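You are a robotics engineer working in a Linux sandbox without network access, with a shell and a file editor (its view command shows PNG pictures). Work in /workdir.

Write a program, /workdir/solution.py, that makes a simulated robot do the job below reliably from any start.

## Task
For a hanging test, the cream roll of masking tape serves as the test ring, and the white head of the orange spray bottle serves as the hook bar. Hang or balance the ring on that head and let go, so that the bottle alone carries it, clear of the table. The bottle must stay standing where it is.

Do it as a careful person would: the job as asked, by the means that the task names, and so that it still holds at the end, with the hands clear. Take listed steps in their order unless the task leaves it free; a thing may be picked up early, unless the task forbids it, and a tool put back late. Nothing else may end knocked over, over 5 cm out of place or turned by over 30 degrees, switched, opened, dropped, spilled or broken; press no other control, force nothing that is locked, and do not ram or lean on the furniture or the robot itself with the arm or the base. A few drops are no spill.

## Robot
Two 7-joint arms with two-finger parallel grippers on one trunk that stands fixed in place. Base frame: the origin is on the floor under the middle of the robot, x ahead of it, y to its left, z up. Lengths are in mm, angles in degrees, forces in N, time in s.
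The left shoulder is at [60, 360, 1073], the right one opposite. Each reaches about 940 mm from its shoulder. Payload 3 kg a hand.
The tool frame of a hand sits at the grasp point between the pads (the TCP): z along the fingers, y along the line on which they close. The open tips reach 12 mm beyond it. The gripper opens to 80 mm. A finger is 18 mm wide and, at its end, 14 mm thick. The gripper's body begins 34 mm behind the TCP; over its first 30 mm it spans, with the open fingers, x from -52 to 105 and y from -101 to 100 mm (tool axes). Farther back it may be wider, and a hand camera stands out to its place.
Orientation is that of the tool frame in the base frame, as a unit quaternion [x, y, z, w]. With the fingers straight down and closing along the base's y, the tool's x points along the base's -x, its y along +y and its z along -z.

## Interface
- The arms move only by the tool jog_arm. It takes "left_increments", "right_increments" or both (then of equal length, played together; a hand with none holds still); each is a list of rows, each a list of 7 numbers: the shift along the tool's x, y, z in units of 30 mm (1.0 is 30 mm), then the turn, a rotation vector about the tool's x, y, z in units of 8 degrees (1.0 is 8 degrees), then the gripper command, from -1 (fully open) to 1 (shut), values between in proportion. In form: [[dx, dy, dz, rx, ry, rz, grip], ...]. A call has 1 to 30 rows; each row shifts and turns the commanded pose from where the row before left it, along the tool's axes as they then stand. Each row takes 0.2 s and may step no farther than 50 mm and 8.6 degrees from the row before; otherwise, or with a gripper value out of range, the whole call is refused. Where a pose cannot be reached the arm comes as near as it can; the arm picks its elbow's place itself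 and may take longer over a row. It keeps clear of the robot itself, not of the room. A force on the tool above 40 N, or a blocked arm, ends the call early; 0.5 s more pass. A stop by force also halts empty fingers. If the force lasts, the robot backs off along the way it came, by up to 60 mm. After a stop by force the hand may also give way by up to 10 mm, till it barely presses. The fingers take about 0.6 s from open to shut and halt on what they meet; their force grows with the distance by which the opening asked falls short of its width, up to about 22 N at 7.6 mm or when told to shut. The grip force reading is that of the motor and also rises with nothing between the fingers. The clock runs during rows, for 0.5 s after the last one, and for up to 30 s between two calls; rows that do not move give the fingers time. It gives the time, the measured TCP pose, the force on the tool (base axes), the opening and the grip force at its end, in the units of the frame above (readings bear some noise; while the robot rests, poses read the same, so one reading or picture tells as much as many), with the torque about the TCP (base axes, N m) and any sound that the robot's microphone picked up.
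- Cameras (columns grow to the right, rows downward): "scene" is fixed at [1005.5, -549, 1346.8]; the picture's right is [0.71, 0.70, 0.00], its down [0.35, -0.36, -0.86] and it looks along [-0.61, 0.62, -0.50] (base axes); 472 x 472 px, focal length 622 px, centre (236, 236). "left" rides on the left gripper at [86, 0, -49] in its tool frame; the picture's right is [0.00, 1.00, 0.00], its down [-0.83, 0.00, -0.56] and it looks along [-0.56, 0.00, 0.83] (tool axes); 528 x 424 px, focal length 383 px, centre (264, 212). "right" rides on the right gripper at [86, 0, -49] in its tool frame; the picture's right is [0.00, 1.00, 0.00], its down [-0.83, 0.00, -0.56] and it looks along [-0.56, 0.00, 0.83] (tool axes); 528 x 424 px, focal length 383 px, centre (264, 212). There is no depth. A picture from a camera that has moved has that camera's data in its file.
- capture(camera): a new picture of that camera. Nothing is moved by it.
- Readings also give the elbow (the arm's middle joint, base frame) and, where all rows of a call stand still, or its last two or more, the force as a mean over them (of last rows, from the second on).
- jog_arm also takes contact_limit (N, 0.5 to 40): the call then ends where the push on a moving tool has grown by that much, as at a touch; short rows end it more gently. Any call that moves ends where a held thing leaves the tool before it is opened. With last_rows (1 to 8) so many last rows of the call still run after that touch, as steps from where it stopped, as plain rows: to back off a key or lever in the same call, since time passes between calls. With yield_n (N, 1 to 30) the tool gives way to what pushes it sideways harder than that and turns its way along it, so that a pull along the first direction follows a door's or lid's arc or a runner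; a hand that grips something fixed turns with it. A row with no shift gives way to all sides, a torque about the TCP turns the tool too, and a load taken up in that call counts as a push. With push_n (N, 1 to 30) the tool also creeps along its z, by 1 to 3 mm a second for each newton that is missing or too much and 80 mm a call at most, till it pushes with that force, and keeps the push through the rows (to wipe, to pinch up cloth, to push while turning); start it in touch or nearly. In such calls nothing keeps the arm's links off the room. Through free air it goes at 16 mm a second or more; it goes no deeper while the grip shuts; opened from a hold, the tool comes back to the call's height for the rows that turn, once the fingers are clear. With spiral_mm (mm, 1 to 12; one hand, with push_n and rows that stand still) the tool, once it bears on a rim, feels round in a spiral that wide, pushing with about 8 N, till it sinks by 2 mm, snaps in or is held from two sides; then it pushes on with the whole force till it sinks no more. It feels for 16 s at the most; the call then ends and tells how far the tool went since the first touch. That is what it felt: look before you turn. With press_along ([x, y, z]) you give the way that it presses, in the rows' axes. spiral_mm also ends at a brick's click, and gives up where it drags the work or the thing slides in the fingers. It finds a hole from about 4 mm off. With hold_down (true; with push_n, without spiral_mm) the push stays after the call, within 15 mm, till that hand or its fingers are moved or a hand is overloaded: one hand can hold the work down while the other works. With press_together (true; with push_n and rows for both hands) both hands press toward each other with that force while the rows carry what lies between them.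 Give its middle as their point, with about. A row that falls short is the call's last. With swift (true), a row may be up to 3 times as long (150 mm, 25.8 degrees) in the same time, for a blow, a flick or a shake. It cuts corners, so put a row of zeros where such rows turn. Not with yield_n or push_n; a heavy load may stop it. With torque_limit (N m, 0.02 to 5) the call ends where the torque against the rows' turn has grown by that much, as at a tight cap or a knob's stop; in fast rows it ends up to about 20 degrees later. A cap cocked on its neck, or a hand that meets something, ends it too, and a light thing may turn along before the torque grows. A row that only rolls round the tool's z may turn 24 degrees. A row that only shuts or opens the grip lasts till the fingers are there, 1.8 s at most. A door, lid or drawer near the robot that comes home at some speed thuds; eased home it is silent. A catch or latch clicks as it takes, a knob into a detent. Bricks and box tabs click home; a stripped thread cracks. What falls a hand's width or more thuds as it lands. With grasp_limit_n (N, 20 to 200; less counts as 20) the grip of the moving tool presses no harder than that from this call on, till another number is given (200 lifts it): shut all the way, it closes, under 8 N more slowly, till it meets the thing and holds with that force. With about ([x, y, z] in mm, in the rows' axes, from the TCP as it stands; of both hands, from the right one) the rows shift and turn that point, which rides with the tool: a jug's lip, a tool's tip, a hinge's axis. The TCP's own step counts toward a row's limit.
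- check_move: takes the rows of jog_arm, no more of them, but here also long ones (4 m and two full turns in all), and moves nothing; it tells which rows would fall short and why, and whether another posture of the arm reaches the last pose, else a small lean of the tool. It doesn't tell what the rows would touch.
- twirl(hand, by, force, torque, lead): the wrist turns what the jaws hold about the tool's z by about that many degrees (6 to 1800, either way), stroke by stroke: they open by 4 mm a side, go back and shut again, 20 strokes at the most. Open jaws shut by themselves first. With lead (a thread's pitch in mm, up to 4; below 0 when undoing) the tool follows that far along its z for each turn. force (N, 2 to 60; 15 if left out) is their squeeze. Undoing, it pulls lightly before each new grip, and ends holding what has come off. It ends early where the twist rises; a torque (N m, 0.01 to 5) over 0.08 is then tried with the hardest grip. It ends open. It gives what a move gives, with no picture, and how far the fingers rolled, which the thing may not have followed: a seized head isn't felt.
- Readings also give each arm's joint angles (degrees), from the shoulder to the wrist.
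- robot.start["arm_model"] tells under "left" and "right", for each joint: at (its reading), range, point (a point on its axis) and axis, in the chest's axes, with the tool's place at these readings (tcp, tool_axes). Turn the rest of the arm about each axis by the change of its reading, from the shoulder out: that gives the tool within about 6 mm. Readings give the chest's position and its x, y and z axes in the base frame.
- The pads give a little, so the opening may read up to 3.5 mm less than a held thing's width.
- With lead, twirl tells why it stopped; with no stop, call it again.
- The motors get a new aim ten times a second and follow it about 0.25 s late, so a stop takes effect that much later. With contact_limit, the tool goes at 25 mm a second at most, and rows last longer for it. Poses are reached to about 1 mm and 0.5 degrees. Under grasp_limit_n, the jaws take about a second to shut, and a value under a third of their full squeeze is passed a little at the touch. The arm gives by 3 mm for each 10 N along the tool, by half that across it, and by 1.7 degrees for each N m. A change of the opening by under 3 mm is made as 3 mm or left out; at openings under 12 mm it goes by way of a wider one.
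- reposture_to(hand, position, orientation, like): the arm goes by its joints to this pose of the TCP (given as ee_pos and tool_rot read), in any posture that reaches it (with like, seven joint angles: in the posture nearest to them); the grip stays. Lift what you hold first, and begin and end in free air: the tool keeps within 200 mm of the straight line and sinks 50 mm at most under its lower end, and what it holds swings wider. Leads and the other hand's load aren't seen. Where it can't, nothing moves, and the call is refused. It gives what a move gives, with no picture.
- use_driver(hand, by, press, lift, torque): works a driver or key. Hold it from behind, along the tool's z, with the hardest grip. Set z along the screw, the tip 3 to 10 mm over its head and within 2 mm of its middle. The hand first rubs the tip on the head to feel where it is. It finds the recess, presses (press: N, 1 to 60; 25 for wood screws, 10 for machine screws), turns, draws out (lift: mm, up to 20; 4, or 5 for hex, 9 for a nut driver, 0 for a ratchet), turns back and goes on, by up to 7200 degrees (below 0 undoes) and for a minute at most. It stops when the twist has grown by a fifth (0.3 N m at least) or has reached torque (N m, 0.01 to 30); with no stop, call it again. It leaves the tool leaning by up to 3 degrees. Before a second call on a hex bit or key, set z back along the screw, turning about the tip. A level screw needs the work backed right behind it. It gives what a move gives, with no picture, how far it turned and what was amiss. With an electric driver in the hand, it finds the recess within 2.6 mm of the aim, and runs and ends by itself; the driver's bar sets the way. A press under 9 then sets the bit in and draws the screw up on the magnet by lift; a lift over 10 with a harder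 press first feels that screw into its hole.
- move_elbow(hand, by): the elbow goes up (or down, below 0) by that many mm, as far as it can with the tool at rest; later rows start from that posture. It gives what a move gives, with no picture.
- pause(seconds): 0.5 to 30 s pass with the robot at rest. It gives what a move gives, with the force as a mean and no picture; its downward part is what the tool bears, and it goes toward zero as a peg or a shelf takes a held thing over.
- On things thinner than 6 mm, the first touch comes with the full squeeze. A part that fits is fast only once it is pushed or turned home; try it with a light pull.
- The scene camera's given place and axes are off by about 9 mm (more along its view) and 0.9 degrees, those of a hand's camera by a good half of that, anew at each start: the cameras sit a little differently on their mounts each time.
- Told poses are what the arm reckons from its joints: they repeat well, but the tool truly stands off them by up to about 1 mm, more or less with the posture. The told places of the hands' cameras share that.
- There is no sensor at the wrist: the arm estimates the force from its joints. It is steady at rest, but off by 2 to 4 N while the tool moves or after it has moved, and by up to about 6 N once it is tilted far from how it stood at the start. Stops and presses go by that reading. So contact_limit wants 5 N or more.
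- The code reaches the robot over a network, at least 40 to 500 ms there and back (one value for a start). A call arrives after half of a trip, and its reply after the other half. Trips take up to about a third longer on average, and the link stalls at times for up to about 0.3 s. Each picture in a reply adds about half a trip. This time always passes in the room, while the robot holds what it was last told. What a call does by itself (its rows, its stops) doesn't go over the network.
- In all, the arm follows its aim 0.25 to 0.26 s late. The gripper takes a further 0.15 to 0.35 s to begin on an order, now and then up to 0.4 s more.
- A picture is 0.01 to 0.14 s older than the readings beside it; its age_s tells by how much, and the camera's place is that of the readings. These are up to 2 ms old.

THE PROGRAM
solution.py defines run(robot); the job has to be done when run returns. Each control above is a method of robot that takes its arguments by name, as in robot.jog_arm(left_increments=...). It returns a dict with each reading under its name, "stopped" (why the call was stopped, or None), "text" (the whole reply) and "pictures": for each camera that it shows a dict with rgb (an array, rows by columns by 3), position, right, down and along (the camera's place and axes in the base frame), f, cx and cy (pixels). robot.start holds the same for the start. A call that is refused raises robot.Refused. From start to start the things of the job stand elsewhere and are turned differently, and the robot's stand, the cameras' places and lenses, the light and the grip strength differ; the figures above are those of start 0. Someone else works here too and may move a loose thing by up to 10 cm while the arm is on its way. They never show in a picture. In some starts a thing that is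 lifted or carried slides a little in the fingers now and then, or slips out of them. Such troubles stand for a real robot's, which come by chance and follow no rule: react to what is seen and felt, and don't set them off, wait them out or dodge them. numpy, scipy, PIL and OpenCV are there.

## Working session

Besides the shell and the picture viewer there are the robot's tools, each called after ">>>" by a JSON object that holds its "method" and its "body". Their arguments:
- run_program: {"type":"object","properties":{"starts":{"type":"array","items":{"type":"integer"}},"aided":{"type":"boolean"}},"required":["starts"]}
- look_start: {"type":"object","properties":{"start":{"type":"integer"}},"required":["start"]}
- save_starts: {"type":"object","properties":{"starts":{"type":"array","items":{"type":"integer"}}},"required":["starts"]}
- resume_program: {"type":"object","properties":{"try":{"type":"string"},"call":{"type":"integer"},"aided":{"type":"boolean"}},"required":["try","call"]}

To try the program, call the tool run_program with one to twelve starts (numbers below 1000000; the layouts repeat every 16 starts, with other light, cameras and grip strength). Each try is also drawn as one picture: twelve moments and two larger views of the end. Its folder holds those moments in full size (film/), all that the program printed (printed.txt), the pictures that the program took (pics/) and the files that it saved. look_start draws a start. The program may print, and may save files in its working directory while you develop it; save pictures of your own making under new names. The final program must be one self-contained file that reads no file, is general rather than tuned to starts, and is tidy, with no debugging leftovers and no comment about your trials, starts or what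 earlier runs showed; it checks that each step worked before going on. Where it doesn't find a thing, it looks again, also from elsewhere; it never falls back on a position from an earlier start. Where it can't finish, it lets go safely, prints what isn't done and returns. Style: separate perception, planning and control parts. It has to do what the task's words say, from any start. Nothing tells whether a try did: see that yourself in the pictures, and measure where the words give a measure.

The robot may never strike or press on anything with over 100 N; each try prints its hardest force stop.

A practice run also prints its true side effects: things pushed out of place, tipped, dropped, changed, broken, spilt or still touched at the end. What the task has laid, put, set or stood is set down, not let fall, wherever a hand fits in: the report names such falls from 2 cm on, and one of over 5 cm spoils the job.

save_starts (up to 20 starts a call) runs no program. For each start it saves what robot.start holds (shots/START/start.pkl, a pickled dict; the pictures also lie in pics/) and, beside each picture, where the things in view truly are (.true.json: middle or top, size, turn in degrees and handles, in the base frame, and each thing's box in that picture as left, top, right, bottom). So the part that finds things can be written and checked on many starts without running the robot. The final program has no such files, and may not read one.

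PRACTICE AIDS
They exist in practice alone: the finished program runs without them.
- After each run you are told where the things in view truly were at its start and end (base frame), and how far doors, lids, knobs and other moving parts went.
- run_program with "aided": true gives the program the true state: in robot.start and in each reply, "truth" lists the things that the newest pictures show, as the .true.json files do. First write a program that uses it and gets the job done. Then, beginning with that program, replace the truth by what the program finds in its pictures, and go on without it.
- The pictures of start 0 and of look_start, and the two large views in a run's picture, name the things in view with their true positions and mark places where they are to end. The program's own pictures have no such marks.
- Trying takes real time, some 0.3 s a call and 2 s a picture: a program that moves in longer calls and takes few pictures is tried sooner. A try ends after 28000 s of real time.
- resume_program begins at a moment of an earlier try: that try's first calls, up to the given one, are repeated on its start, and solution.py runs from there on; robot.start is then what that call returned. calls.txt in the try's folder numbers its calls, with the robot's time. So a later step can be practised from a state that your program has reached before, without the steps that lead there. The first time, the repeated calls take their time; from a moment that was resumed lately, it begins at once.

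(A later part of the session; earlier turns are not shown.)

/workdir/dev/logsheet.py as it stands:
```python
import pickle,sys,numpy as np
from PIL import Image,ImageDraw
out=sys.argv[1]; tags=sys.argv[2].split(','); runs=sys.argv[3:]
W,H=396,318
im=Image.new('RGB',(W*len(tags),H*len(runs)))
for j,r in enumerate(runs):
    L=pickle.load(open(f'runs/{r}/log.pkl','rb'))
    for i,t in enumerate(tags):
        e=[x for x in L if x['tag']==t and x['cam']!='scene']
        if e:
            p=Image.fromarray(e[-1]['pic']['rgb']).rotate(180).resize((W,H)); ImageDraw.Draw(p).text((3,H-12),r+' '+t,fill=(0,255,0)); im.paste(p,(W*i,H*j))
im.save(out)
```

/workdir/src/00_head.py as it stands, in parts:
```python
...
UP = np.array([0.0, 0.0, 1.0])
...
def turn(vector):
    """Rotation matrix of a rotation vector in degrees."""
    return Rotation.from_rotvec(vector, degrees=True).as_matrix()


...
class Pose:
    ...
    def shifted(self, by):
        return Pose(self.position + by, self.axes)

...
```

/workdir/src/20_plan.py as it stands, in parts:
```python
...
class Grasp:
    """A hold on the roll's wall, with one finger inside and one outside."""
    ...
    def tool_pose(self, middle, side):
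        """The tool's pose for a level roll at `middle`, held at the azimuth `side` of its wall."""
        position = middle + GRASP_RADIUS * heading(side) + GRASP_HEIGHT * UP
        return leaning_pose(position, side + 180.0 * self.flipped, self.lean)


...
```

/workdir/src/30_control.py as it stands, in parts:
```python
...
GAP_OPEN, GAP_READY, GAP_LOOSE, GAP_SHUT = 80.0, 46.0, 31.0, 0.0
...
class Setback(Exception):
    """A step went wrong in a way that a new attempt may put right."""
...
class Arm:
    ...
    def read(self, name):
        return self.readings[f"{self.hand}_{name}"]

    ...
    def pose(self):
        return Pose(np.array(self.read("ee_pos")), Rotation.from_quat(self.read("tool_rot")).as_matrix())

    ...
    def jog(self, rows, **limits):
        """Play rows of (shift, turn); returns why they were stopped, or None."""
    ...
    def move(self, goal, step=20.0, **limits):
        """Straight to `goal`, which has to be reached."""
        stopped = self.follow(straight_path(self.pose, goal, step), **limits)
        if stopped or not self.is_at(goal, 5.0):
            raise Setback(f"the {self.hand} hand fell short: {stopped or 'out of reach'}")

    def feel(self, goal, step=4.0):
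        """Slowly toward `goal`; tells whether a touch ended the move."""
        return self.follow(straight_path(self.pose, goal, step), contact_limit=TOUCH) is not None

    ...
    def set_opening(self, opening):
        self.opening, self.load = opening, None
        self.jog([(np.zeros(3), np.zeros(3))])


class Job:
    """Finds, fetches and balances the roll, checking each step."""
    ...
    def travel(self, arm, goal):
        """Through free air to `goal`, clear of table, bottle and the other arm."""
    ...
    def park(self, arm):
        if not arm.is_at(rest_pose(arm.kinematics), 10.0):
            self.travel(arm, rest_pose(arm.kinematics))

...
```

```bash
cd /workdir; cat runs/009_start4/calls.txt | head -14 | tr '\n' ';'; echo; python3 - <<'E'
import pickle,numpy as np
for r in ['009_start4','009_start11','009_start15','009_start13','009_start14']:
    L=pickle.load(open(f'runs/{r}/log.pkl','rb'))
    for e in L:
        if e['tag']=='held' or (e['tag']=='setback' and e['cam']=='scene'):
            h='left' if r.endswith('t4') else 'right'; d=e['read']; t=e['truth']['masking tape']
            print(r,e['tag'],d['time'],d[h+'_ee_pos'],d[h+'_finger_gap'],d[h+'_grasp_force'],t['centre'],t['tilt'],'|',(d['stopped'] or '')[:90])
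E
python3 dev/logsheet.py dev/a.png held,hover,touch,end 009_start17 009_start4 009_start7 009_start14
```

```text
1 2.6 s jog_arm;2 6.1 s jog_arm;3 6.3 s capture;4 8.1 s jog_arm;5 10.1 s jog_arm;6 11.0 s jog_arm;7 13.0 s jog_arm;8 15.7 s pause;9 15.8 s capture;10 16.1 s capture;11 16.3 s capture;12 19.0 s jog_arm;13 19.1 s capture;14 20.9 s jog_arm;
009_start4 setback 13.0 [759.2, 126.4, 888.4] 46.0 0.1 [714.0, 160.0, 762.0] 0 | 
009_start4 held 27.9 [690.5, 119.1, 814.3] 18.8 22.8 [714.0, 160.0, 807.0] 0 | 
009_start11 held 65.1 [722.0, -27.5, 812.8] 16.0 36.7 [766.0, -40.0, 807.0] 0 | 
009_start11 setback 68.2 [725.9, -30.1, 1015.4] 0.0 28.6 [774.0, -49.0, 762.0] 0 | stopped in row 10 (right hand): the held thing left the tool; the commanded pose is now th
009_start11 held 84.7 [750.4, -8.4, 813.5] 18.6 36.7 [774.0, -48.0, 808.0] 0 | 
009_start11 setback 86.7 [760.9, -14.6, 890.7] 0.0 26.7 [748.0, -30.0, 762.0] 0 | stopped in row 4 (right hand): the held thing left the tool; the commanded pose is now the
009_start11 setback 106.2 [724.9, 9.9, 914.2] 45.8 0.0 [749.0, -29.0, 762.0] 0 | 
009_start15 setback 23.9 [676.9, 90.3, 914.2] 46.4 0.1 [699.0, 49.0, 762.0] 0 | 
009_start15 setback 47.5 [675.3, 89.4, 914.8] 46.1 0.0 [699.0, 49.0, 762.0] 0 | 
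009_start15 held 66.0 [675.1, 90.1, 814.0] 18.3 44.0 [698.0, 50.0, 807.0] 0 | 
009_start15 setback 69.2 [681.3, 90.1, 1000.5] 0.0 33.8 [619.0, 157.0, 762.0] 0 | stopped in row 7 (right hand): the held thing left the tool; the commanded pose is now the
009_start15 setback 91.8 [651.9, 123.1, 914.8] 46.4 0.0 [619.0, 157.0, 762.0] 0 | 
009_start15 held 110.5 [652.5, 123.1, 814.8] 18.6 43.9 [620.0, 156.0, 807.0] 0 | 
009_start13 setback 20.2 [676.7, 90.3, 913.3] 45.6 0.0 [693.0, 48.0, 762.0] 0 | 
009_start13 held 34.0 [669.8, 89.0, 814.2] 17.5 27.5 [694.0, 49.0, 807.0] 0 | 
009_start14 setback 41.4 [734.9, 39.7, 913.0] 45.5 0.1 [783.0, 40.0, 762.0] 0 | 
009_start14 setback 56.7 [735.5, 39.8, 869.4] 45.9 0.1 [863.0, 16.0, 762.0] 0 | 
009_start14 held 106.9 [758.1, -15.8, 814.6] 17.5 25.1 [798.0, 8.0, 808.0] 0 | 
```

View /workdir/dev/a.png

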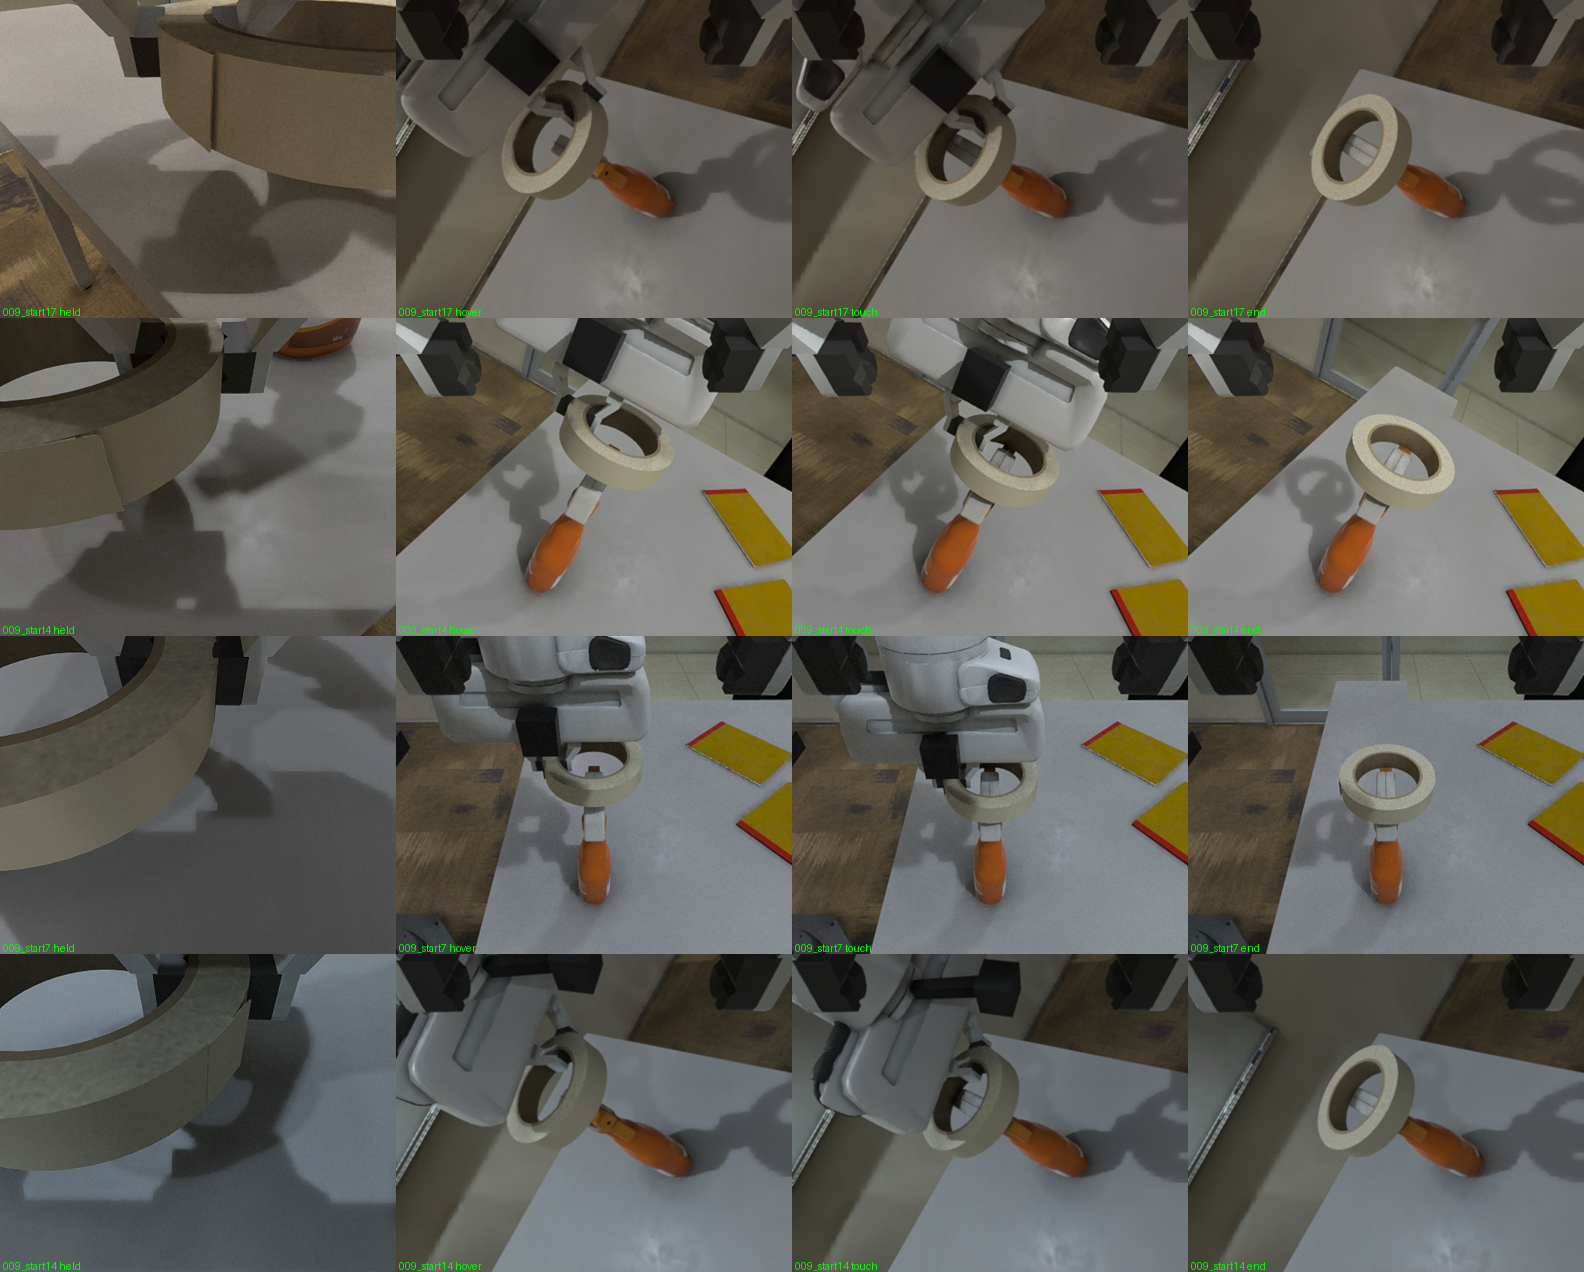

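```bash
cd /workdir; cat > dev/sliptest.py <<'E'
def run(robot):
    global GRASP_HEIGHT
    job=Job(robot); arm=job.arms['right']
    T={t['name']:t for t in robot.start['truth']}
    b=T['small spray bottle']; job.bottle=Pose(np.array([b['centre'][0],b['centre'][1]-8.5,750.]),turn([0,0,90.]))
    job.park(job.arms['left'])
    def ring():
        for c in ('scene','left'):
            for t in robot.capture(camera=c)['truth']:
                if t['name']=='masking tape': return np.array(t['centre']),t['tilt']
    home=np.array(T['masking tape']['centre'])+[-20,0,0]; home[2]=762.5
    m=np.array(T['masking tape']['centre'])
    g=Grasp(False,0); first=True
    for k in range(16):
        GRASP_HEIGHT,lim=[(7,200),(2,200),(7,20),(2,20)][(k+ (k//4))%4]
        m[2]=762.5; side=120+7*(k%5)
        goal=g.tool_pose(m,side); arm.opening=GAP_READY; out=[]
        try:
            if first: job.travel(arm,goal.shifted(100*UP)); first=False
            arm.move(goal.shifted(45*UP)); arm.feel(goal)
            arm.opening=0; arm.jog([(np.zeros(3),np.zeros(3))],grasp_limit_n=lim); out.append((arm.read('finger_gap'),arm.read('grasp_force')))
            if not arm.holds_wall: raise Setback('missed')
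            arm.load=Pose(np.zeros(3))
            for h in (45,90):
                arm.move(goal.shifted(h*UP),15); out.append(arm.read('finger_gap'))
            top=g.tool_pose(home,side+30); arm.move(top.shifted(60*UP)); out.append(arm.read('finger_gap'))
            arm.move(top.shifted(8*UP)); arm.feel(top); res='ok'
        except Setback as e: res=f'{e} z={arm.pose.position[2]} {arm.readings["stopped"]}'[:100]
        arm.set_opening(GAP_READY); arm.move(Pose(np.array([*arm.pose.position[:2],830.]),arm.pose.axes))
        m,t=ring(); print(GRASP_HEIGHT,lim,out,res,m)
E
cat src/00_head.py src/20_plan.py src/30_control.py dev/sliptest.py > solution.py
```

```text
(no output)
```

>>> {"method": "run_program", "body": {"starts": [15,13], "aided": true}}

```text
start 15: the program ran to its end; ended at 321 s after 167 calls; force stops 0; side effects: none; picture: runs/010_start15/film.png
truly, at the start (base frame, mm): masking tape middle [700.0, 50.0, 762.0], turned -90.0 degrees; small spray bottle middle [685.0, -142.0, 862.0], turned -90.0 degrees; small spray bottle trigger middle [685.0, -111.0, 930.0], turned to -0.0 degrees (shut 0.0, open 20.0)
truly, at the end (base frame, mm): masking tape middle [683.0, 52.0, 762.0], turned -22.0 degrees; small spray bottle middle [685.0, -142.0, 862.0], turned -90.0 degrees; small spray bottle trigger middle [685.0, -111.0, 930.0], turned to -0.0 degrees (shut 0.0, open 20.0)
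truly, parts that move: small spray bottle trigger turns from 0 (shut) to 20 (open) degrees: -0 at the start, -0 to -0 on the way, -0 at the end; left notepad cover turns from 0 (shut) to 182 (open) degrees: -0 at the start, -0 to -0 on the way, -0 at the end
7 200 [(18.6, 43.7)] the roll slipped out of the fingers z=813.7 stopped in row 3 (right hand): the held thing left the t [699.  51. 762.]
2 200 [(17.7, 44.1), 17.7, 17.7, 17.7] ok [679.  49. 762.]
7 20 [(16.2, 17.1), 16.2, 16.2, 16.2] ok [680.  52. 762.]
2 20 [(17.7, 17.2), 17.4, 17.4, 17.4] ok [680.  51. 762.]
2 200 [(18.3, 44.2)] the roll slipped out of the fingers z=809.4 stopped in row 3 (right hand): the held thing left the t [683.  52. 762.]
7 20 [(18.3, 17.7), 18.3, 18.3, 18.3] ok [679.  51. 762.]
2 20 [(18.6, 17.4), 18.6, 18.6, 18.6] ok [680.  49. 762.]
7 200 [(17.4, 43.9), 17.4, 17.4, 17.4] ok [679.  49. 762.]
7 20 [(15.9, 17.7), 15.9, 15.9, 15.9] ok [679.  51. 762.]
2 20 [(17.7, 18.5), 17.7, 17.7, 17.7] ok [679.  50. 762.]
7 200 [(17.7, 43.9), 17.7, 17.7, 17.7] ok [680.  51. 762.]
2 200 [(18.6, 44.6), 18.6, 18.6] the roll slipped out of the fingers z=824.0 stopped in row 5 (right hand): the held thing left the t [690.  42. 762.]
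2 20 [(16.8, 17.0), 16.8, 16.8, 16.8] ok [680.  49. 762.]
7 200 [(15.7, 43.2), 15.7, 15.7, 15.7] ok [679.  52. 762.]
2 200 [(18.0, 44.1), 18.0, 17.7, 17.7] ok [680.  50. 762.]
7 20 [(18.3, 17.7), 18.3, 18.3, 18.3] the roll slipped out of the fingers z=787.1 stopped in row 3 (right hand): the held thing left the t [683.  52. 762.]

start 13: the program ran to its end; ended at 243 s after 158 calls; force stops 0; side effects: none; picture: runs/010_start13/film.png
truly, at the start (base frame, mm): masking tape middle [700.0, 50.0, 762.0], turned -90.0 degrees; small spray bottle middle [685.0, -142.0, 862.0], turned -90.0 degrees; small spray bottle trigger middle [685.0, -111.0, 930.0], turned to -0.0 degrees (shut 0.0, open 20.0)
truly, at the end (base frame, mm): masking tape middle [680.0, 60.0, 762.0], turned -58.0 degrees; small spray bottle middle [685.0, -142.0, 862.0], turned -90.0 degrees; small spray bottle trigger middle [685.0, -111.0, 930.0], turned to -0.0 degrees (shut 0.0, open 20.0); left notepad cover middle [1071.0, 225.0, 755.0], turned to -0.0 degrees (shut 0.0, open 182.0); yellow notepad middle [1070.0, 226.0, 752.0], turned -49.0 degrees
truly, parts that move: small spray bottle trigger turns from 0 (shut) to 20 (open) degrees: -0 at the start, -0 to -0 on the way, -0 at the end; left notepad cover turns from 0 (shut) to 182 (open) degrees: -0 at the start, -0 to -0 on the way, -0 at the end
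7 200 [(18.7, 27.4), 18.7, 18.7, 18.7] ok [680.  50. 762.]
2 200 [(18.0, 27.4), 18.0, 17.0] the roll slipped out of the fingers z=850.2 stopped in row 1 (right hand): the held thing left the t [677.  48. 762.]
7 20 [(17.0, 16.3)] the right hand fell short: stopped in row 3 (right hand): the held thing left the tool; the commande [675.  54. 762.]
2 20 [(15.8, 16.5), 15.8, 15.8, 15.8] ok [680.  51. 762.]
2 200 [(17.8, 27.0), 17.8, 17.8, 17.8] ok [680.  51. 762.]
7 20 [(17.5, 16.4), 17.5, 16.3, 16.3] ok [680.  52. 762.]
2 20 [(18.0, 16.5), 17.5, 17.5, 17.5] ok [680.  51. 762.]
7 200 [(18.5, 27.3), 18.5] the roll slipped out of the fingers z=856.6 stopped in row 4 (right hand): the held thing left the t [670.  46. 762.]
7 20 [(18.0, 16.2), 18.0, 18.0, 18.0] ok [679.  50. 762.]
2 20 [(15.8, 16.3), 15.8, 15.8] the roll slipped out of the fingers z=824.0 stopped in row 5 (right hand): the held thing left the t [683.  42. 762.]
7 200 [(17.5, 26.5), 17.5, 17.5, 17.5] ok [680.  51. 762.]
2 200 [(18.7, 27.1), 18.7, 18.7] the roll slipped out of the fingers z=823.6 stopped in row 5 (right hand): the held thing left the t [680.  50. 762.]
2 20 [(18.2, 18.2), 18.2, 18.2, 17.3] ok [679.  49. 762.]
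7 200 [(16.3, 27.3), 16.3] the roll slipped out of the fingers z=859.8 stopped in row 4 (right hand): the held thing left the t [656.  73. 762.]
2 200 [(18.5, 26.8), 18.5, 18.5, 18.5] ok [680.  51. 762.]
7 20 [(18.7, 16.1)] the right hand fell short: stopped in row 3 (right hand): the held thing left the tool; the commande [680.  60. 762.]
```

```bash
cd /workdir && ls -la . src dev && cat src/00_head.py src/20_plan.py
```

```text
.:
total 60
drwxr-xr-x  8 agent agent  4096 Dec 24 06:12 .
drwxr-xr-x 22 root  root   4096 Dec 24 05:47 ..
drwxr-xr-x  2 agent agent  4096 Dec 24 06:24 dev
drwxr-xr-x  2 agent agent  4096 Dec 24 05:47 pics
drwxr-xr-x 26 agent agent  4096 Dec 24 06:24 runs
drwxr-xr-x 18 agent agent  4096 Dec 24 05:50 shots
-rw-r--r--  1 agent agent 28625 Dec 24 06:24 solution.py
drwxr-xr-x  2 agent agent  4096 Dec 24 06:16 src
drwxr-xr-x  3 agent agent  4096 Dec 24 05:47 start0

dev:
total 10096
drwxr-xr-x 2 agent agent    4096 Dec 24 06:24 .
drwxr-xr-x 8 agent agent    4096 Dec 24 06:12 ..
-rw-r--r-- 1 agent agent 2433827 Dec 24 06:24 a.png
-rw-r--r-- 1 agent agent    3329 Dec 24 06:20 aided.py
-rw-r--r-- 1 agent agent 1112689 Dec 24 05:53 b.png
-rw-r--r-- 1 agent agent 3417179 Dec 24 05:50 c.png
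-rw-r--r-- 1 agent agent 3301899 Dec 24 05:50 d.png
-rw-r--r-- 1 agent agent    1230 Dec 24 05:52 explore1.py
-rw-r--r-- 1 agent agent    1429 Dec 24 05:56 explore2.py
-rw-r--r-- 1 agent agent    1330 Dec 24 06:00 explore3.py
-rw-r--r-- 1 agent agent    1488 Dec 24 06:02 explore4.py
-rw-r--r-- 1 agent agent    1120 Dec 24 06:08 explore5.py
-rw-r--r-- 1 agent agent    1850 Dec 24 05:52 lib.py
-rw-r--r-- 1 agent agent     540 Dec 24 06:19 logsheet.py
-rw-r--r-- 1 agent agent     386 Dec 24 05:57 mont.py
-rw-r--r-- 1 agent agent     933 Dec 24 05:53 rect.py
-rw-r--r-- 1 agent agent     442 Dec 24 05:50 sheet.py
-rw-r--r-- 1 agent agent    1744 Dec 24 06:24 sliptest.py
-rw-r--r-- 1 agent agent    1551 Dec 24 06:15 tplan.py

src:
total 40
drwxr-xr-x 2 agent agent  4096 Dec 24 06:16 .
drwxr-xr-x 8 agent agent  4096 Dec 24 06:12 ..
-rw-r--r-- 1 agent agent  2963 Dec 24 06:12 00_head.py
-rw-r--r-- 1 agent agent 17549 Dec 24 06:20 20_plan.py
-rw-r--r-- 1 agent agent  6369 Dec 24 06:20 30_control.py
"""Balance the roll of masking tape on the head of the spray bottle.

One hand takes the roll by its wall and lays it level across the head, so that
it bridges from the back of the head to the nozzle. The camera of the other
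hand sees roll and bottle in one picture and guides the last millimetres.

Lengths are in mm, angles in degrees, poses in the robot's base frame.
"""
import itertools
from dataclasses import dataclass, field, replace
from functools import cached_property

import cv2
import numpy as np
from scipy.optimize import minimize
from scipy.spatial.distance import cdist
from scipy.spatial.transform import Rotation

HANDS = ("left", "right")
UP = np.array([0.0, 0.0, 1.0])

# The roll. Its frame sits in its middle, with z along its axis.
RING_OUTER, RING_INNER, RING_HEIGHT = 56.0, 38.0, 25.0
RING_WALL = RING_OUTER - RING_INNER

# The bottle. Its frame sits under its neck on the table, with x toward the nozzle.
BOTTLE_HEIGHT = 226.0
SEAT = np.array([15.5, 0.0, 221.5 + RING_HEIGHT / 2])  # middle of the balanced roll


# ---------------------------------------------------------------- geometry

def unit(vector):
    return np.asarray(vector, float) / np.linalg.norm(vector, axis=-1, keepdims=True)


def heading(angle):
    """Level unit vector at this angle from the x axis."""
    return np.array([np.cos(np.radians(angle)), np.sin(np.radians(angle)), 0.0])


def azimuth(vector):
    return float(np.degrees(np.arctan2(vector[1], vector[0])))


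def angle_between(a, b):
    return float(np.degrees(np.arccos(np.clip(unit(a) @ unit(b), -1.0, 1.0))))


def turn(vector):
    """Rotation matrix of a rotation vector in degrees."""
    return Rotation.from_rotvec(vector, degrees=True).as_matrix()


def turn_onto(a, b):
    """The smallest rotation that takes direction a to direction b."""
    return Rotation.align_vectors([b], [a])[0].as_matrix()


@dataclass(frozen=True, eq=False)
class Pose:
    position: np.ndarray
    axes: np.ndarray = field(default_factory=lambda: np.eye(3))

    def __matmul__(self, other):
        return Pose(self.place(other.position), self.axes @ other.axes)

    def place(self, points):
        """Points given in this frame, in the base frame."""
        return np.asarray(points) @ self.axes.T + self.position

    def local(self, points):
        """Points given in the base frame, in this frame."""
        return (np.asarray(points) - self.position) @ self.axes

    def inverse(self):
        return Pose(self.local(np.zeros(3)), self.axes.T)

    def shifted(self, by):
        return Pose(self.position + by, self.axes)

    def turn_to(self, other):
        """Rotation vector in degrees, in this frame's axes, that leads to the other's axes."""
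        return Rotation.from_matrix(self.axes.T @ other.axes).as_rotvec(degrees=True)

    @property
    def yaw(self):
        return azimuth(self.axes[:, 0])

    @property
    def tilt(self):
        return angle_between(self.axes[:, 2], UP)


# ---------------------------------------------------------------- planning

GRASP_RADIUS = (RING_OUTER + RING_INNER) / 2
GRASP_HEIGHT = 7.0  # of the TCP over the roll's middle: the tips stay above its underside
GRASP_LEANS = (0, -10, 10, -20, 20)  # about the closing line; above 0 the camera rises
PULL_LEANS = (0, -15, 15, 25, 35, 42)
PULL_HEIGHT = 15.0  # of the TCP over the roll's middle, with the tips halfway down the hole
EASY_CARRY = 2.5    # a dearer carry is worth drawing the roll nearer first
STANDOFF = 115.0    # from here the grasping hand's camera sees all of the roll
HOVER = 25.0        # over the seat, before the roll is lined up

CAMERA = Pose(np.array([86.0, 0.0, -49.0]),
              np.column_stack([[0.0, 1.0, 0.0], unit([-0.827, 0.0, -0.562]), unit([-0.562, 0.0, 0.827])]))


def box_points(xs, ys, zs, spacing=26.0):
    """Points spread over the faces of a box."""
    ticks = [np.linspace(low, high, int(np.ceil((high - low) / spacing)) + 1) for low, high in (xs, ys, zs)]
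    points = np.array(list(itertools.product(*ticks)))
    return points[np.any((points == points.min(0)) | (points == points.max(0)), axis=1)]


PALM = np.vstack([box_points((-32, 32), (-101, 101), (-100, -34)),
                  box_points((-52, 105), (-26, 26), (-85, -34)),
                  box_points((-45, 45), (-45, 45), (-200, -100), 45.0)])


def finger_points(gap):
    half = gap / 2 + 14.0
    return box_points((-9, 9), (-half, half), (-34, 12))


def ring_points():
    rim = np.array([RING_OUTER * heading(angle) for angle in range(0, 360, 20)])
    return np.vstack([rim + side * RING_HEIGHT / 2 * UP for side in (-1, 1)])


def room_clearance(points, bottle):
    """Distances from these points to the table and to an upright cylinder round the bottle."""
    local = bottle.local(points)
    beside = np.hypot(local[..., 0] - 8.0, local[..., 1]) - 51.0
    above = local[..., 2] - BOTTLE_HEIGHT
    outside = np.hypot(np.maximum(beside, 0.0), np.maximum(above, 0.0))
    return local[..., 2].min(), (outside + np.minimum(np.maximum(beside, above), 0.0)).min()


class Kinematics:
    """Forward and inverse kinematics of one arm, for many postures at once."""

    LIMIT_MARGIN = 4.0
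    LEAST_ELBOW = 34.0  # the arm is stretched at about 27
    REST = np.array([10.0, 20.0, 0.0, 100.0, 0.0, 60.0, 0.0])

    def __init__(self, start, hand):
        model = start["arm_model"][hand]
        chest = Pose(np.array(start["chest position"]), np.array(start["chest axes"]).T)
        self.at = np.array(model["at"])
        self.points = chest.place(model["point"])
        self.axes = unit(np.array(model["axis"]) @ chest.axes.T)
        tool_axes = Rotation.from_matrix(np.array(model["tool_axes"]).T).as_matrix()
        self.tool = chest @ Pose(np.array(model["tcp"]), tool_axes)
        self.low, self.high = (np.array(model["range"]) + [self.LIMIT_MARGIN, -self.LIMIT_MARGIN]).T
        self.low[3] = max(self.low[3], self.LEAST_ELBOW)
        self.shoulder = self.points[0]

    def forward(self, joints):
        """For rows of joint angles: TCP positions, tool axes, and each joint's point and axis."""
        spin, shift = np.tile(np.eye(3), (len(joints), 1, 1)), np.zeros((len(joints), 3))
        points, axes = [], []
        for angle, point, axis in zip((joints - self.at).T, self.points, self.axes):
            points.append(spin @ point + shift)
            axes.append(spin @ axis)
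            spin = spin @ turn(angle[:, None] * axis)
            shift = points[-1] - spin @ point
        return spin @ self.tool.position + shift, spin @ self.tool.axes, np.stack(points, 1), np.stack(axes, 1)

    def solve(self, poses):
        """Elbow-up joint angles for each pose, and which poses are well within reach."""
        positions, frames = np.array([p.position for p in poses]), np.array([p.axes for p in poses])
        joints = np.tile(self.REST, (len(poses), 1))
        lever = 200.0
        for step in range(45):
            position, frame, points, axes = self.forward(joints)
            twist = Rotation.from_matrix(frames @ frame.transpose(0, 2, 1)).as_rotvec()
            if step == 0:
                joints[:, 6] += np.degrees(np.sum(twist * axes[:, 6], axis=1))
                continue
            error = np.hstack([positions - position, lever * twist])
            jacobian = np.dstack([np.cross(axes, position[:, None] - points), lever * axes])
            pull = np.radians(self.REST - joints) * [0, 0, 0.3, 0, 0.1, 0, 0] * (step < 30)
            wanted = error - np.einsum("nji,nj->ni", jacobian, pull)
            damped = jacobian.transpose(0, 2, 1) @ jacobian + 200.0 * np.eye(6)
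            change = np.degrees(pull + (jacobian @ np.linalg.solve(damped, wanted[..., None]))[..., 0])
            joints += change / np.maximum(1.0, np.abs(change).max(axis=1, keepdims=True) / 15.0)
            joints[:, :6] = np.clip(joints[:, :6], self.low[:6], self.high[:6])
        middle = (self.low[6] + self.high[6]) / 2
        joints[:, 6] = (joints[:, 6] - middle + 180.0) % 360.0 - 180.0 + middle
        reached = np.linalg.norm(error, axis=1) < 0.5
        return joints, reached & (joints[:, 6] > self.low[6]) & (joints[:, 6] < self.high[6])

    def effort(self, poses):
        """Cost of reaching each pose: it grows near the joints' limits and is infinite beyond them."""
        joints, reached = self.solve(poses)
        room = np.minimum(joints - self.low, self.high - joints)
        near_limit = np.sum(2.0 * np.maximum(0.0, 1.0 - room / 30.0) ** 2, axis=1)
        unusual = np.sum(((joints - self.REST) / 150.0) ** 2 * [1, 0, 2, 0, 2, 1, 0.4], axis=1)
        return np.where(reached, near_limit + unusual, np.inf)

    def outline(self, joints):
        """Spheres (centres, radii) that cover the arm and its hand in one posture."""
        position, frame, points, _ = (item[0] for item in self.forward(np.array([joints], float)))
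        links = [np.linspace(points[a], points[b], 5) for a, b in ((1, 3), (3, 5))]
        links.append(Pose(position, frame).place([[0, 0, -240], [0, 0, -170]]))
        hand = Pose(position, frame).place(np.vstack([PALM, finger_points(80.0)]))
        links = np.vstack(links)
        return np.vstack([links, hand]), np.r_[np.full(len(links), 65.0), np.full(len(hand), 5.0)]


def arm_clearance(one, other):
    """Distance between two sets of spheres."""
    return np.min(cdist(one[0], other[0]) - one[1][:, None] - other[1])


def leaning_pose(position, closing, lean):
    """Fingers down, closing along the azimuth `closing`, then leant about that line."""
    upright = np.column_stack([np.cross(heading(closing), -UP), heading(closing), -UP])
    return Pose(position, upright @ turn([0.0, lean, 0.0]))


@dataclass(frozen=True)
class Grasp:
    """A hold on the roll's wall, with one finger inside and one outside."""
    flipped: bool  # whether the tool's y points to the roll's middle
    lean: float

    def tool_pose(self, middle, side):
        """The tool's pose for a level roll at `middle`, held at the azimuth `side` of its wall."""
        position = middle + GRASP_RADIUS * heading(side) + GRASP_HEIGHT * UP
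        return leaning_pose(position, side + 180.0 * self.flipped, self.lean)


def best_sides(kinematics, middle, sides, rise, side_cost):
    """For each grasp, (cost, side) of its best side that is in reach at `middle` and `rise` above it."""
    grasps = [Grasp(flipped, lean) for flipped in (False, True) for lean in GRASP_LEANS]
    options = [(grasp, side, grasp.tool_pose(middle, side)) for grasp in grasps for side in sides]
    poses = [pose for _, _, pose in options]
    effort = kinematics.effort(poses + [pose.shifted(rise * UP) for pose in poses]).reshape(2, -1).mean(axis=0)
    best = {}
    for (grasp, side, pose), cost in zip(options, effort):
        if np.isfinite(cost):
            best[grasp] = min((cost + side_cost(pose, side), side), best.get(grasp, (np.inf, side)))
    return best


def standoff(pose):
    """The pose drawn back along its fingers."""
    return pose.shifted(-STANDOFF * pose.axes[:, 2])


def descent_cost(pose, bottle):
    """Cost of the hand's nearness to the bottle as it comes down to `pose`."""
    hand = pose.place(np.vstack([PALM, finger_points(50.0)]))
    room = room_clearance(np.linspace(hand, hand + standoff(pose).position - pose.position, 3), bottle)[1]
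    return np.inf if room < 18.0 else max(0.0, 1.0 - room / 60.0)


def seat_sides(kinematics, bottle):
    """Grasps for the roll on its seat; the fingers belong beside the head, not over it."""
    def cost(_pose, side):
        return ((abs(side - bottle.yaw) - 90.0) / 40.0) ** 2

    sides = [bottle.yaw + flank + swing for flank in (-90, 90) for swing in range(-40, 41, 10)]
    return best_sides(kinematics, bottle.place(SEAT), sides, HOVER + 15.0, cost)


@dataclass(frozen=True)
class Carry:
    """How one hand takes the roll from the table to the seat."""
    cost: float
    hand: str
    grasp: Grasp
    pick_side: float
    seat_side: float


def plan_carry(arms, seats, middle, bottle):
    """The cheapest grasp that one hand can use both at `middle` and on the seat, or None."""
    carries = []
    for hand, kinematics in arms.items():
        picks = best_sides(kinematics, middle, range(0, 360, 15), STANDOFF,
                           lambda pose, _side: descent_cost(pose, bottle))
        for grasp in picks.keys() & seats[hand].keys():
            (pick_cost, pick_side), (seat_cost, seat_side) = picks[grasp], seats[hand][grasp]
            cost = pick_cost + seat_cost + (grasp.lean / 15.0) ** 2
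            carries.append(Carry(cost, hand, grasp, pick_side, seat_side))
    return min((carry for carry in carries if np.isfinite(carry.cost)), key=lambda carry: carry.cost, default=None)


@dataclass(frozen=True, eq=False)
class Pull:
    """Shut fingers go into the roll's hole at `start` and draw it over the table by `shift`."""
    cost: float
    hand: str
    start: Pose
    shift: np.ndarray


def plan_pull(arms, middle, spot, bottle):
    """The cheapest way to draw the roll from `middle` to `spot`, or None."""
    if room_clearance(np.linspace(middle, spot, 8)[:, None] + ring_points(), bottle)[1] < 0.0:
        return None
    pulls = []
    for hand, kinematics in arms.items():
        outward = azimuth(middle - kinematics.shoulder)
        for lean, swing, inset in itertools.product(PULL_LEANS, (0, -25, 25, -60, 60), (8.0, 19.0)):
            facing = outward + swing + (90.0 if lean <= 0 else -90.0)
            start = leaning_pose(middle + PULL_HEIGHT * UP - inset * heading(outward + swing), facing, lean)
            end = spot + PULL_HEIGHT * UP + (RING_INNER - 16.0) * unit(spot - middle)
            pulls.append(Pull(inset / 20.0 + (lean / 40.0) ** 2, hand, start, end - start.position))

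    def total(pull, effort):
        stops = (pull.start.shifted(share * pull.shift) for share in (0.0, 0.33, 0.67, 1.0))
        return pull.cost + effort + max(descent_cost(pose, bottle) for pose in stops)

    best = None
    for hand, kinematics in arms.items():
        own = [pull for pull in pulls if pull.hand == hand]
        efforts = kinematics.effort([pull.start for pull in own] + [pull.start.shifted(pull.shift) for pull in own])
        for pull, effort in zip(own, efforts.reshape(2, -1).max(axis=0)):
            if np.isfinite(effort) and total(pull, effort) < (best.cost if best else np.inf):
                best = replace(pull, cost=total(pull, effort))
    return best


def plan_fetch(arms, middle, bottle, is_free):
    """A Carry where one hand can do it at ease, else a Pull to a free spot from which one can, else None."""
    seats = {hand: seat_sides(kinematics, bottle) for hand, kinematics in arms.items()}
    direct = plan_carry(arms, seats, middle, bottle)
    if direct is not None and direct.cost < EASY_CARRY:
        return direct
    best, least = direct, direct.cost if direct else np.inf
    inward = azimuth(np.mean([kinematics.shoulder for kinematics in arms.values()], axis=0) - middle)
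    for distance in (70.0, 120.0, 180.0, 260.0):
        for swing in (0.0, 35.0, -35.0, 75.0, -75.0):
            spot = middle + distance * heading(inward + swing)
            pull = plan_pull(arms, middle, spot, bottle) if is_free(spot) else None
            carry = plan_carry(arms, seats, spot, bottle) if pull else None
            if carry and carry.cost + 1.0 + distance / 200.0 < least:
                best, least = pull, carry.cost + 1.0 + distance / 200.0
        if least < EASY_CARRY + 1.0:
            break
    return best


def camera_pose(target, side, pitch, distance, roll):
    """The tool's pose that has its camera look at `target` from the azimuth `side`, `pitch` above level."""
    along = -(heading(side) * np.cos(np.radians(pitch)) + UP * np.sin(np.radians(pitch)))
    right = heading(side - 90.0)
    axes = np.column_stack([right, np.cross(along, right), along]) @ turn([0.0, 0.0, roll])
    return Pose(target - distance * along, axes) @ CAMERA.inverse()


def plan_view(kinematics, target, choices, bottle, obstacles):
    """The cheapest clear camera pose. Choices are (cost, side, pitch, distance); None if none fits."""
    hand = np.vstack([PALM, finger_points(80.0)])
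    choices = [(cost, camera_pose(target, *view, roll)) for cost, *view in choices for roll in range(-90, 91, 30)]
    costs = np.array([cost for cost, _ in choices]) + kinematics.effort([pose for _, pose in choices])
    for index in np.argsort(costs)[:np.isfinite(costs).sum()]:
        pose = choices[index][1]
        if min(room_clearance(pose.place(hand), bottle)) > 60.0:
            outline = kinematics.outline(kinematics.solve([pose])[0][0])
            if all(arm_clearance(outline, other) > 45.0 for other in obstacles):
                return pose
    return None


def seat_views(bottle):
    """Views of the seat; those along the head show best how the roll lies across it."""
    return [((swing / 18.0) ** 2 + ((pitch - 47.0) / 12.0) ** 2 + (distance - 270.0) / 80.0 + (end != 0) * 0.5,
             bottle.yaw + end + swing, pitch, distance)
            for end in (0, 180) for swing in (0, -10, 10, -20, 20, -32, 32, -45, 45, -65, 65, -90, 90)
            for pitch in (41.0, 47.0) for distance in (270.0, 320.0, 380.0)]


def overhead_views(kinematics, target):
    """Views down on a place on the table, from the arm's own side."""
    side = azimuth(kinematics.shoulder - target)
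    return [((swing / 45.0) ** 2 + ((pitch - 60.0) / 20.0) ** 2 + abs(distance - 400.0) / 150.0,
             side + swing, pitch, distance)
            for swing in (0, -30, 30) for pitch in (35.0, 45.0, 60.0) for distance in (330.0, 400.0, 480.0, 600.0)]


def rest_pose(kinematics):
    """Drawn back in front of the shoulder, fingers down."""
    return Pose(kinematics.shoulder + [400.0, 0.0, 90.0], np.diag([-1.0, 1.0, -1.0]))


def straight_path(start, goal, step):
    """Poses on the straight line from `start` (left out) to `goal`."""
    twist = start.turn_to(goal)
    count = int(max(1, np.ceil(np.linalg.norm(goal.position - start.position) / step),
                    np.ceil(np.linalg.norm(twist) / 7.0)))
    return [Pose(start.position + share * (goal.position - start.position), start.axes @ turn(share * twist))
            for share in np.linspace(0.0, 1.0, count + 1)[1:]]


def plan_path(kinematics, joints, start, goal, body, bottle, obstacles):
    """Poses that lead to `goal` with the points `body` (tool frame) clear of the room; None if none do.

    The way goes by the joints, so that it stays in reach: straight, or over raised copies of its ends.
    """
    def lifted(pose, height):
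        inward = unit((kinematics.shoulder - pose.position) * [1, 1, 0])
        raised = pose.shifted(max(0.0, height - pose.place(body)[:, 2].min()) * UP)
        solutions, reached = kinematics.solve([raised.shifted(inward * back) for back in (0, 20, 50, 100)])
        return [solutions[np.argmax(reached)]] if reached.any() else []

    def sweep(postures):
        pieces = []
        for first, second in zip(postures, postures[1:]):
            position, frame, _, _ = kinematics.forward(np.linspace(first, second, 13))
            spin = Rotation.from_matrix(frame[:-1].transpose(0, 2, 1) @ frame[1:]).magnitude()
            count = 12 * max(np.linalg.norm(np.diff(position, axis=0), axis=1).max() / 30.0,
                             np.degrees(spin.max()) / 7.0)
            pieces.append(np.linspace(first, second, int(count) + 2)[1:])
        return np.vstack(pieces)

    def clearances(pose):
        return np.array(room_clearance(pose.place(body), bottle))

    last = kinematics.solve([goal])[0][0]
    needed = np.minimum([30.0, 30.0], np.minimum(clearances(start), clearances(goal)) - 4.0)
    top = bottle.position[2] + BOTTLE_HEIGHT
    rest = [kinematics.solve([rest_pose(kinematics)])[0][0]]
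    routes = [[]]
    for height in (top + 45.0, top + 110.0):
        early, late = lifted(start, height), lifted(goal, height)
        routes += [late, early, early + late]
    routes.append(early + rest + late)
    for route in routes:
        postures = sweep([np.array(joints)] + route + [last])
        poses = [Pose(*pair) for pair in zip(*kinematics.forward(postures)[:2])]
        if (all(np.all(clearances(pose) >= needed) for pose in poses)
                and all(arm_clearance(kinematics.outline(posture), other) > 20.0
                        for posture in postures for other in obstacles)):
            return poses[:-1] + [goal]
    return None
```

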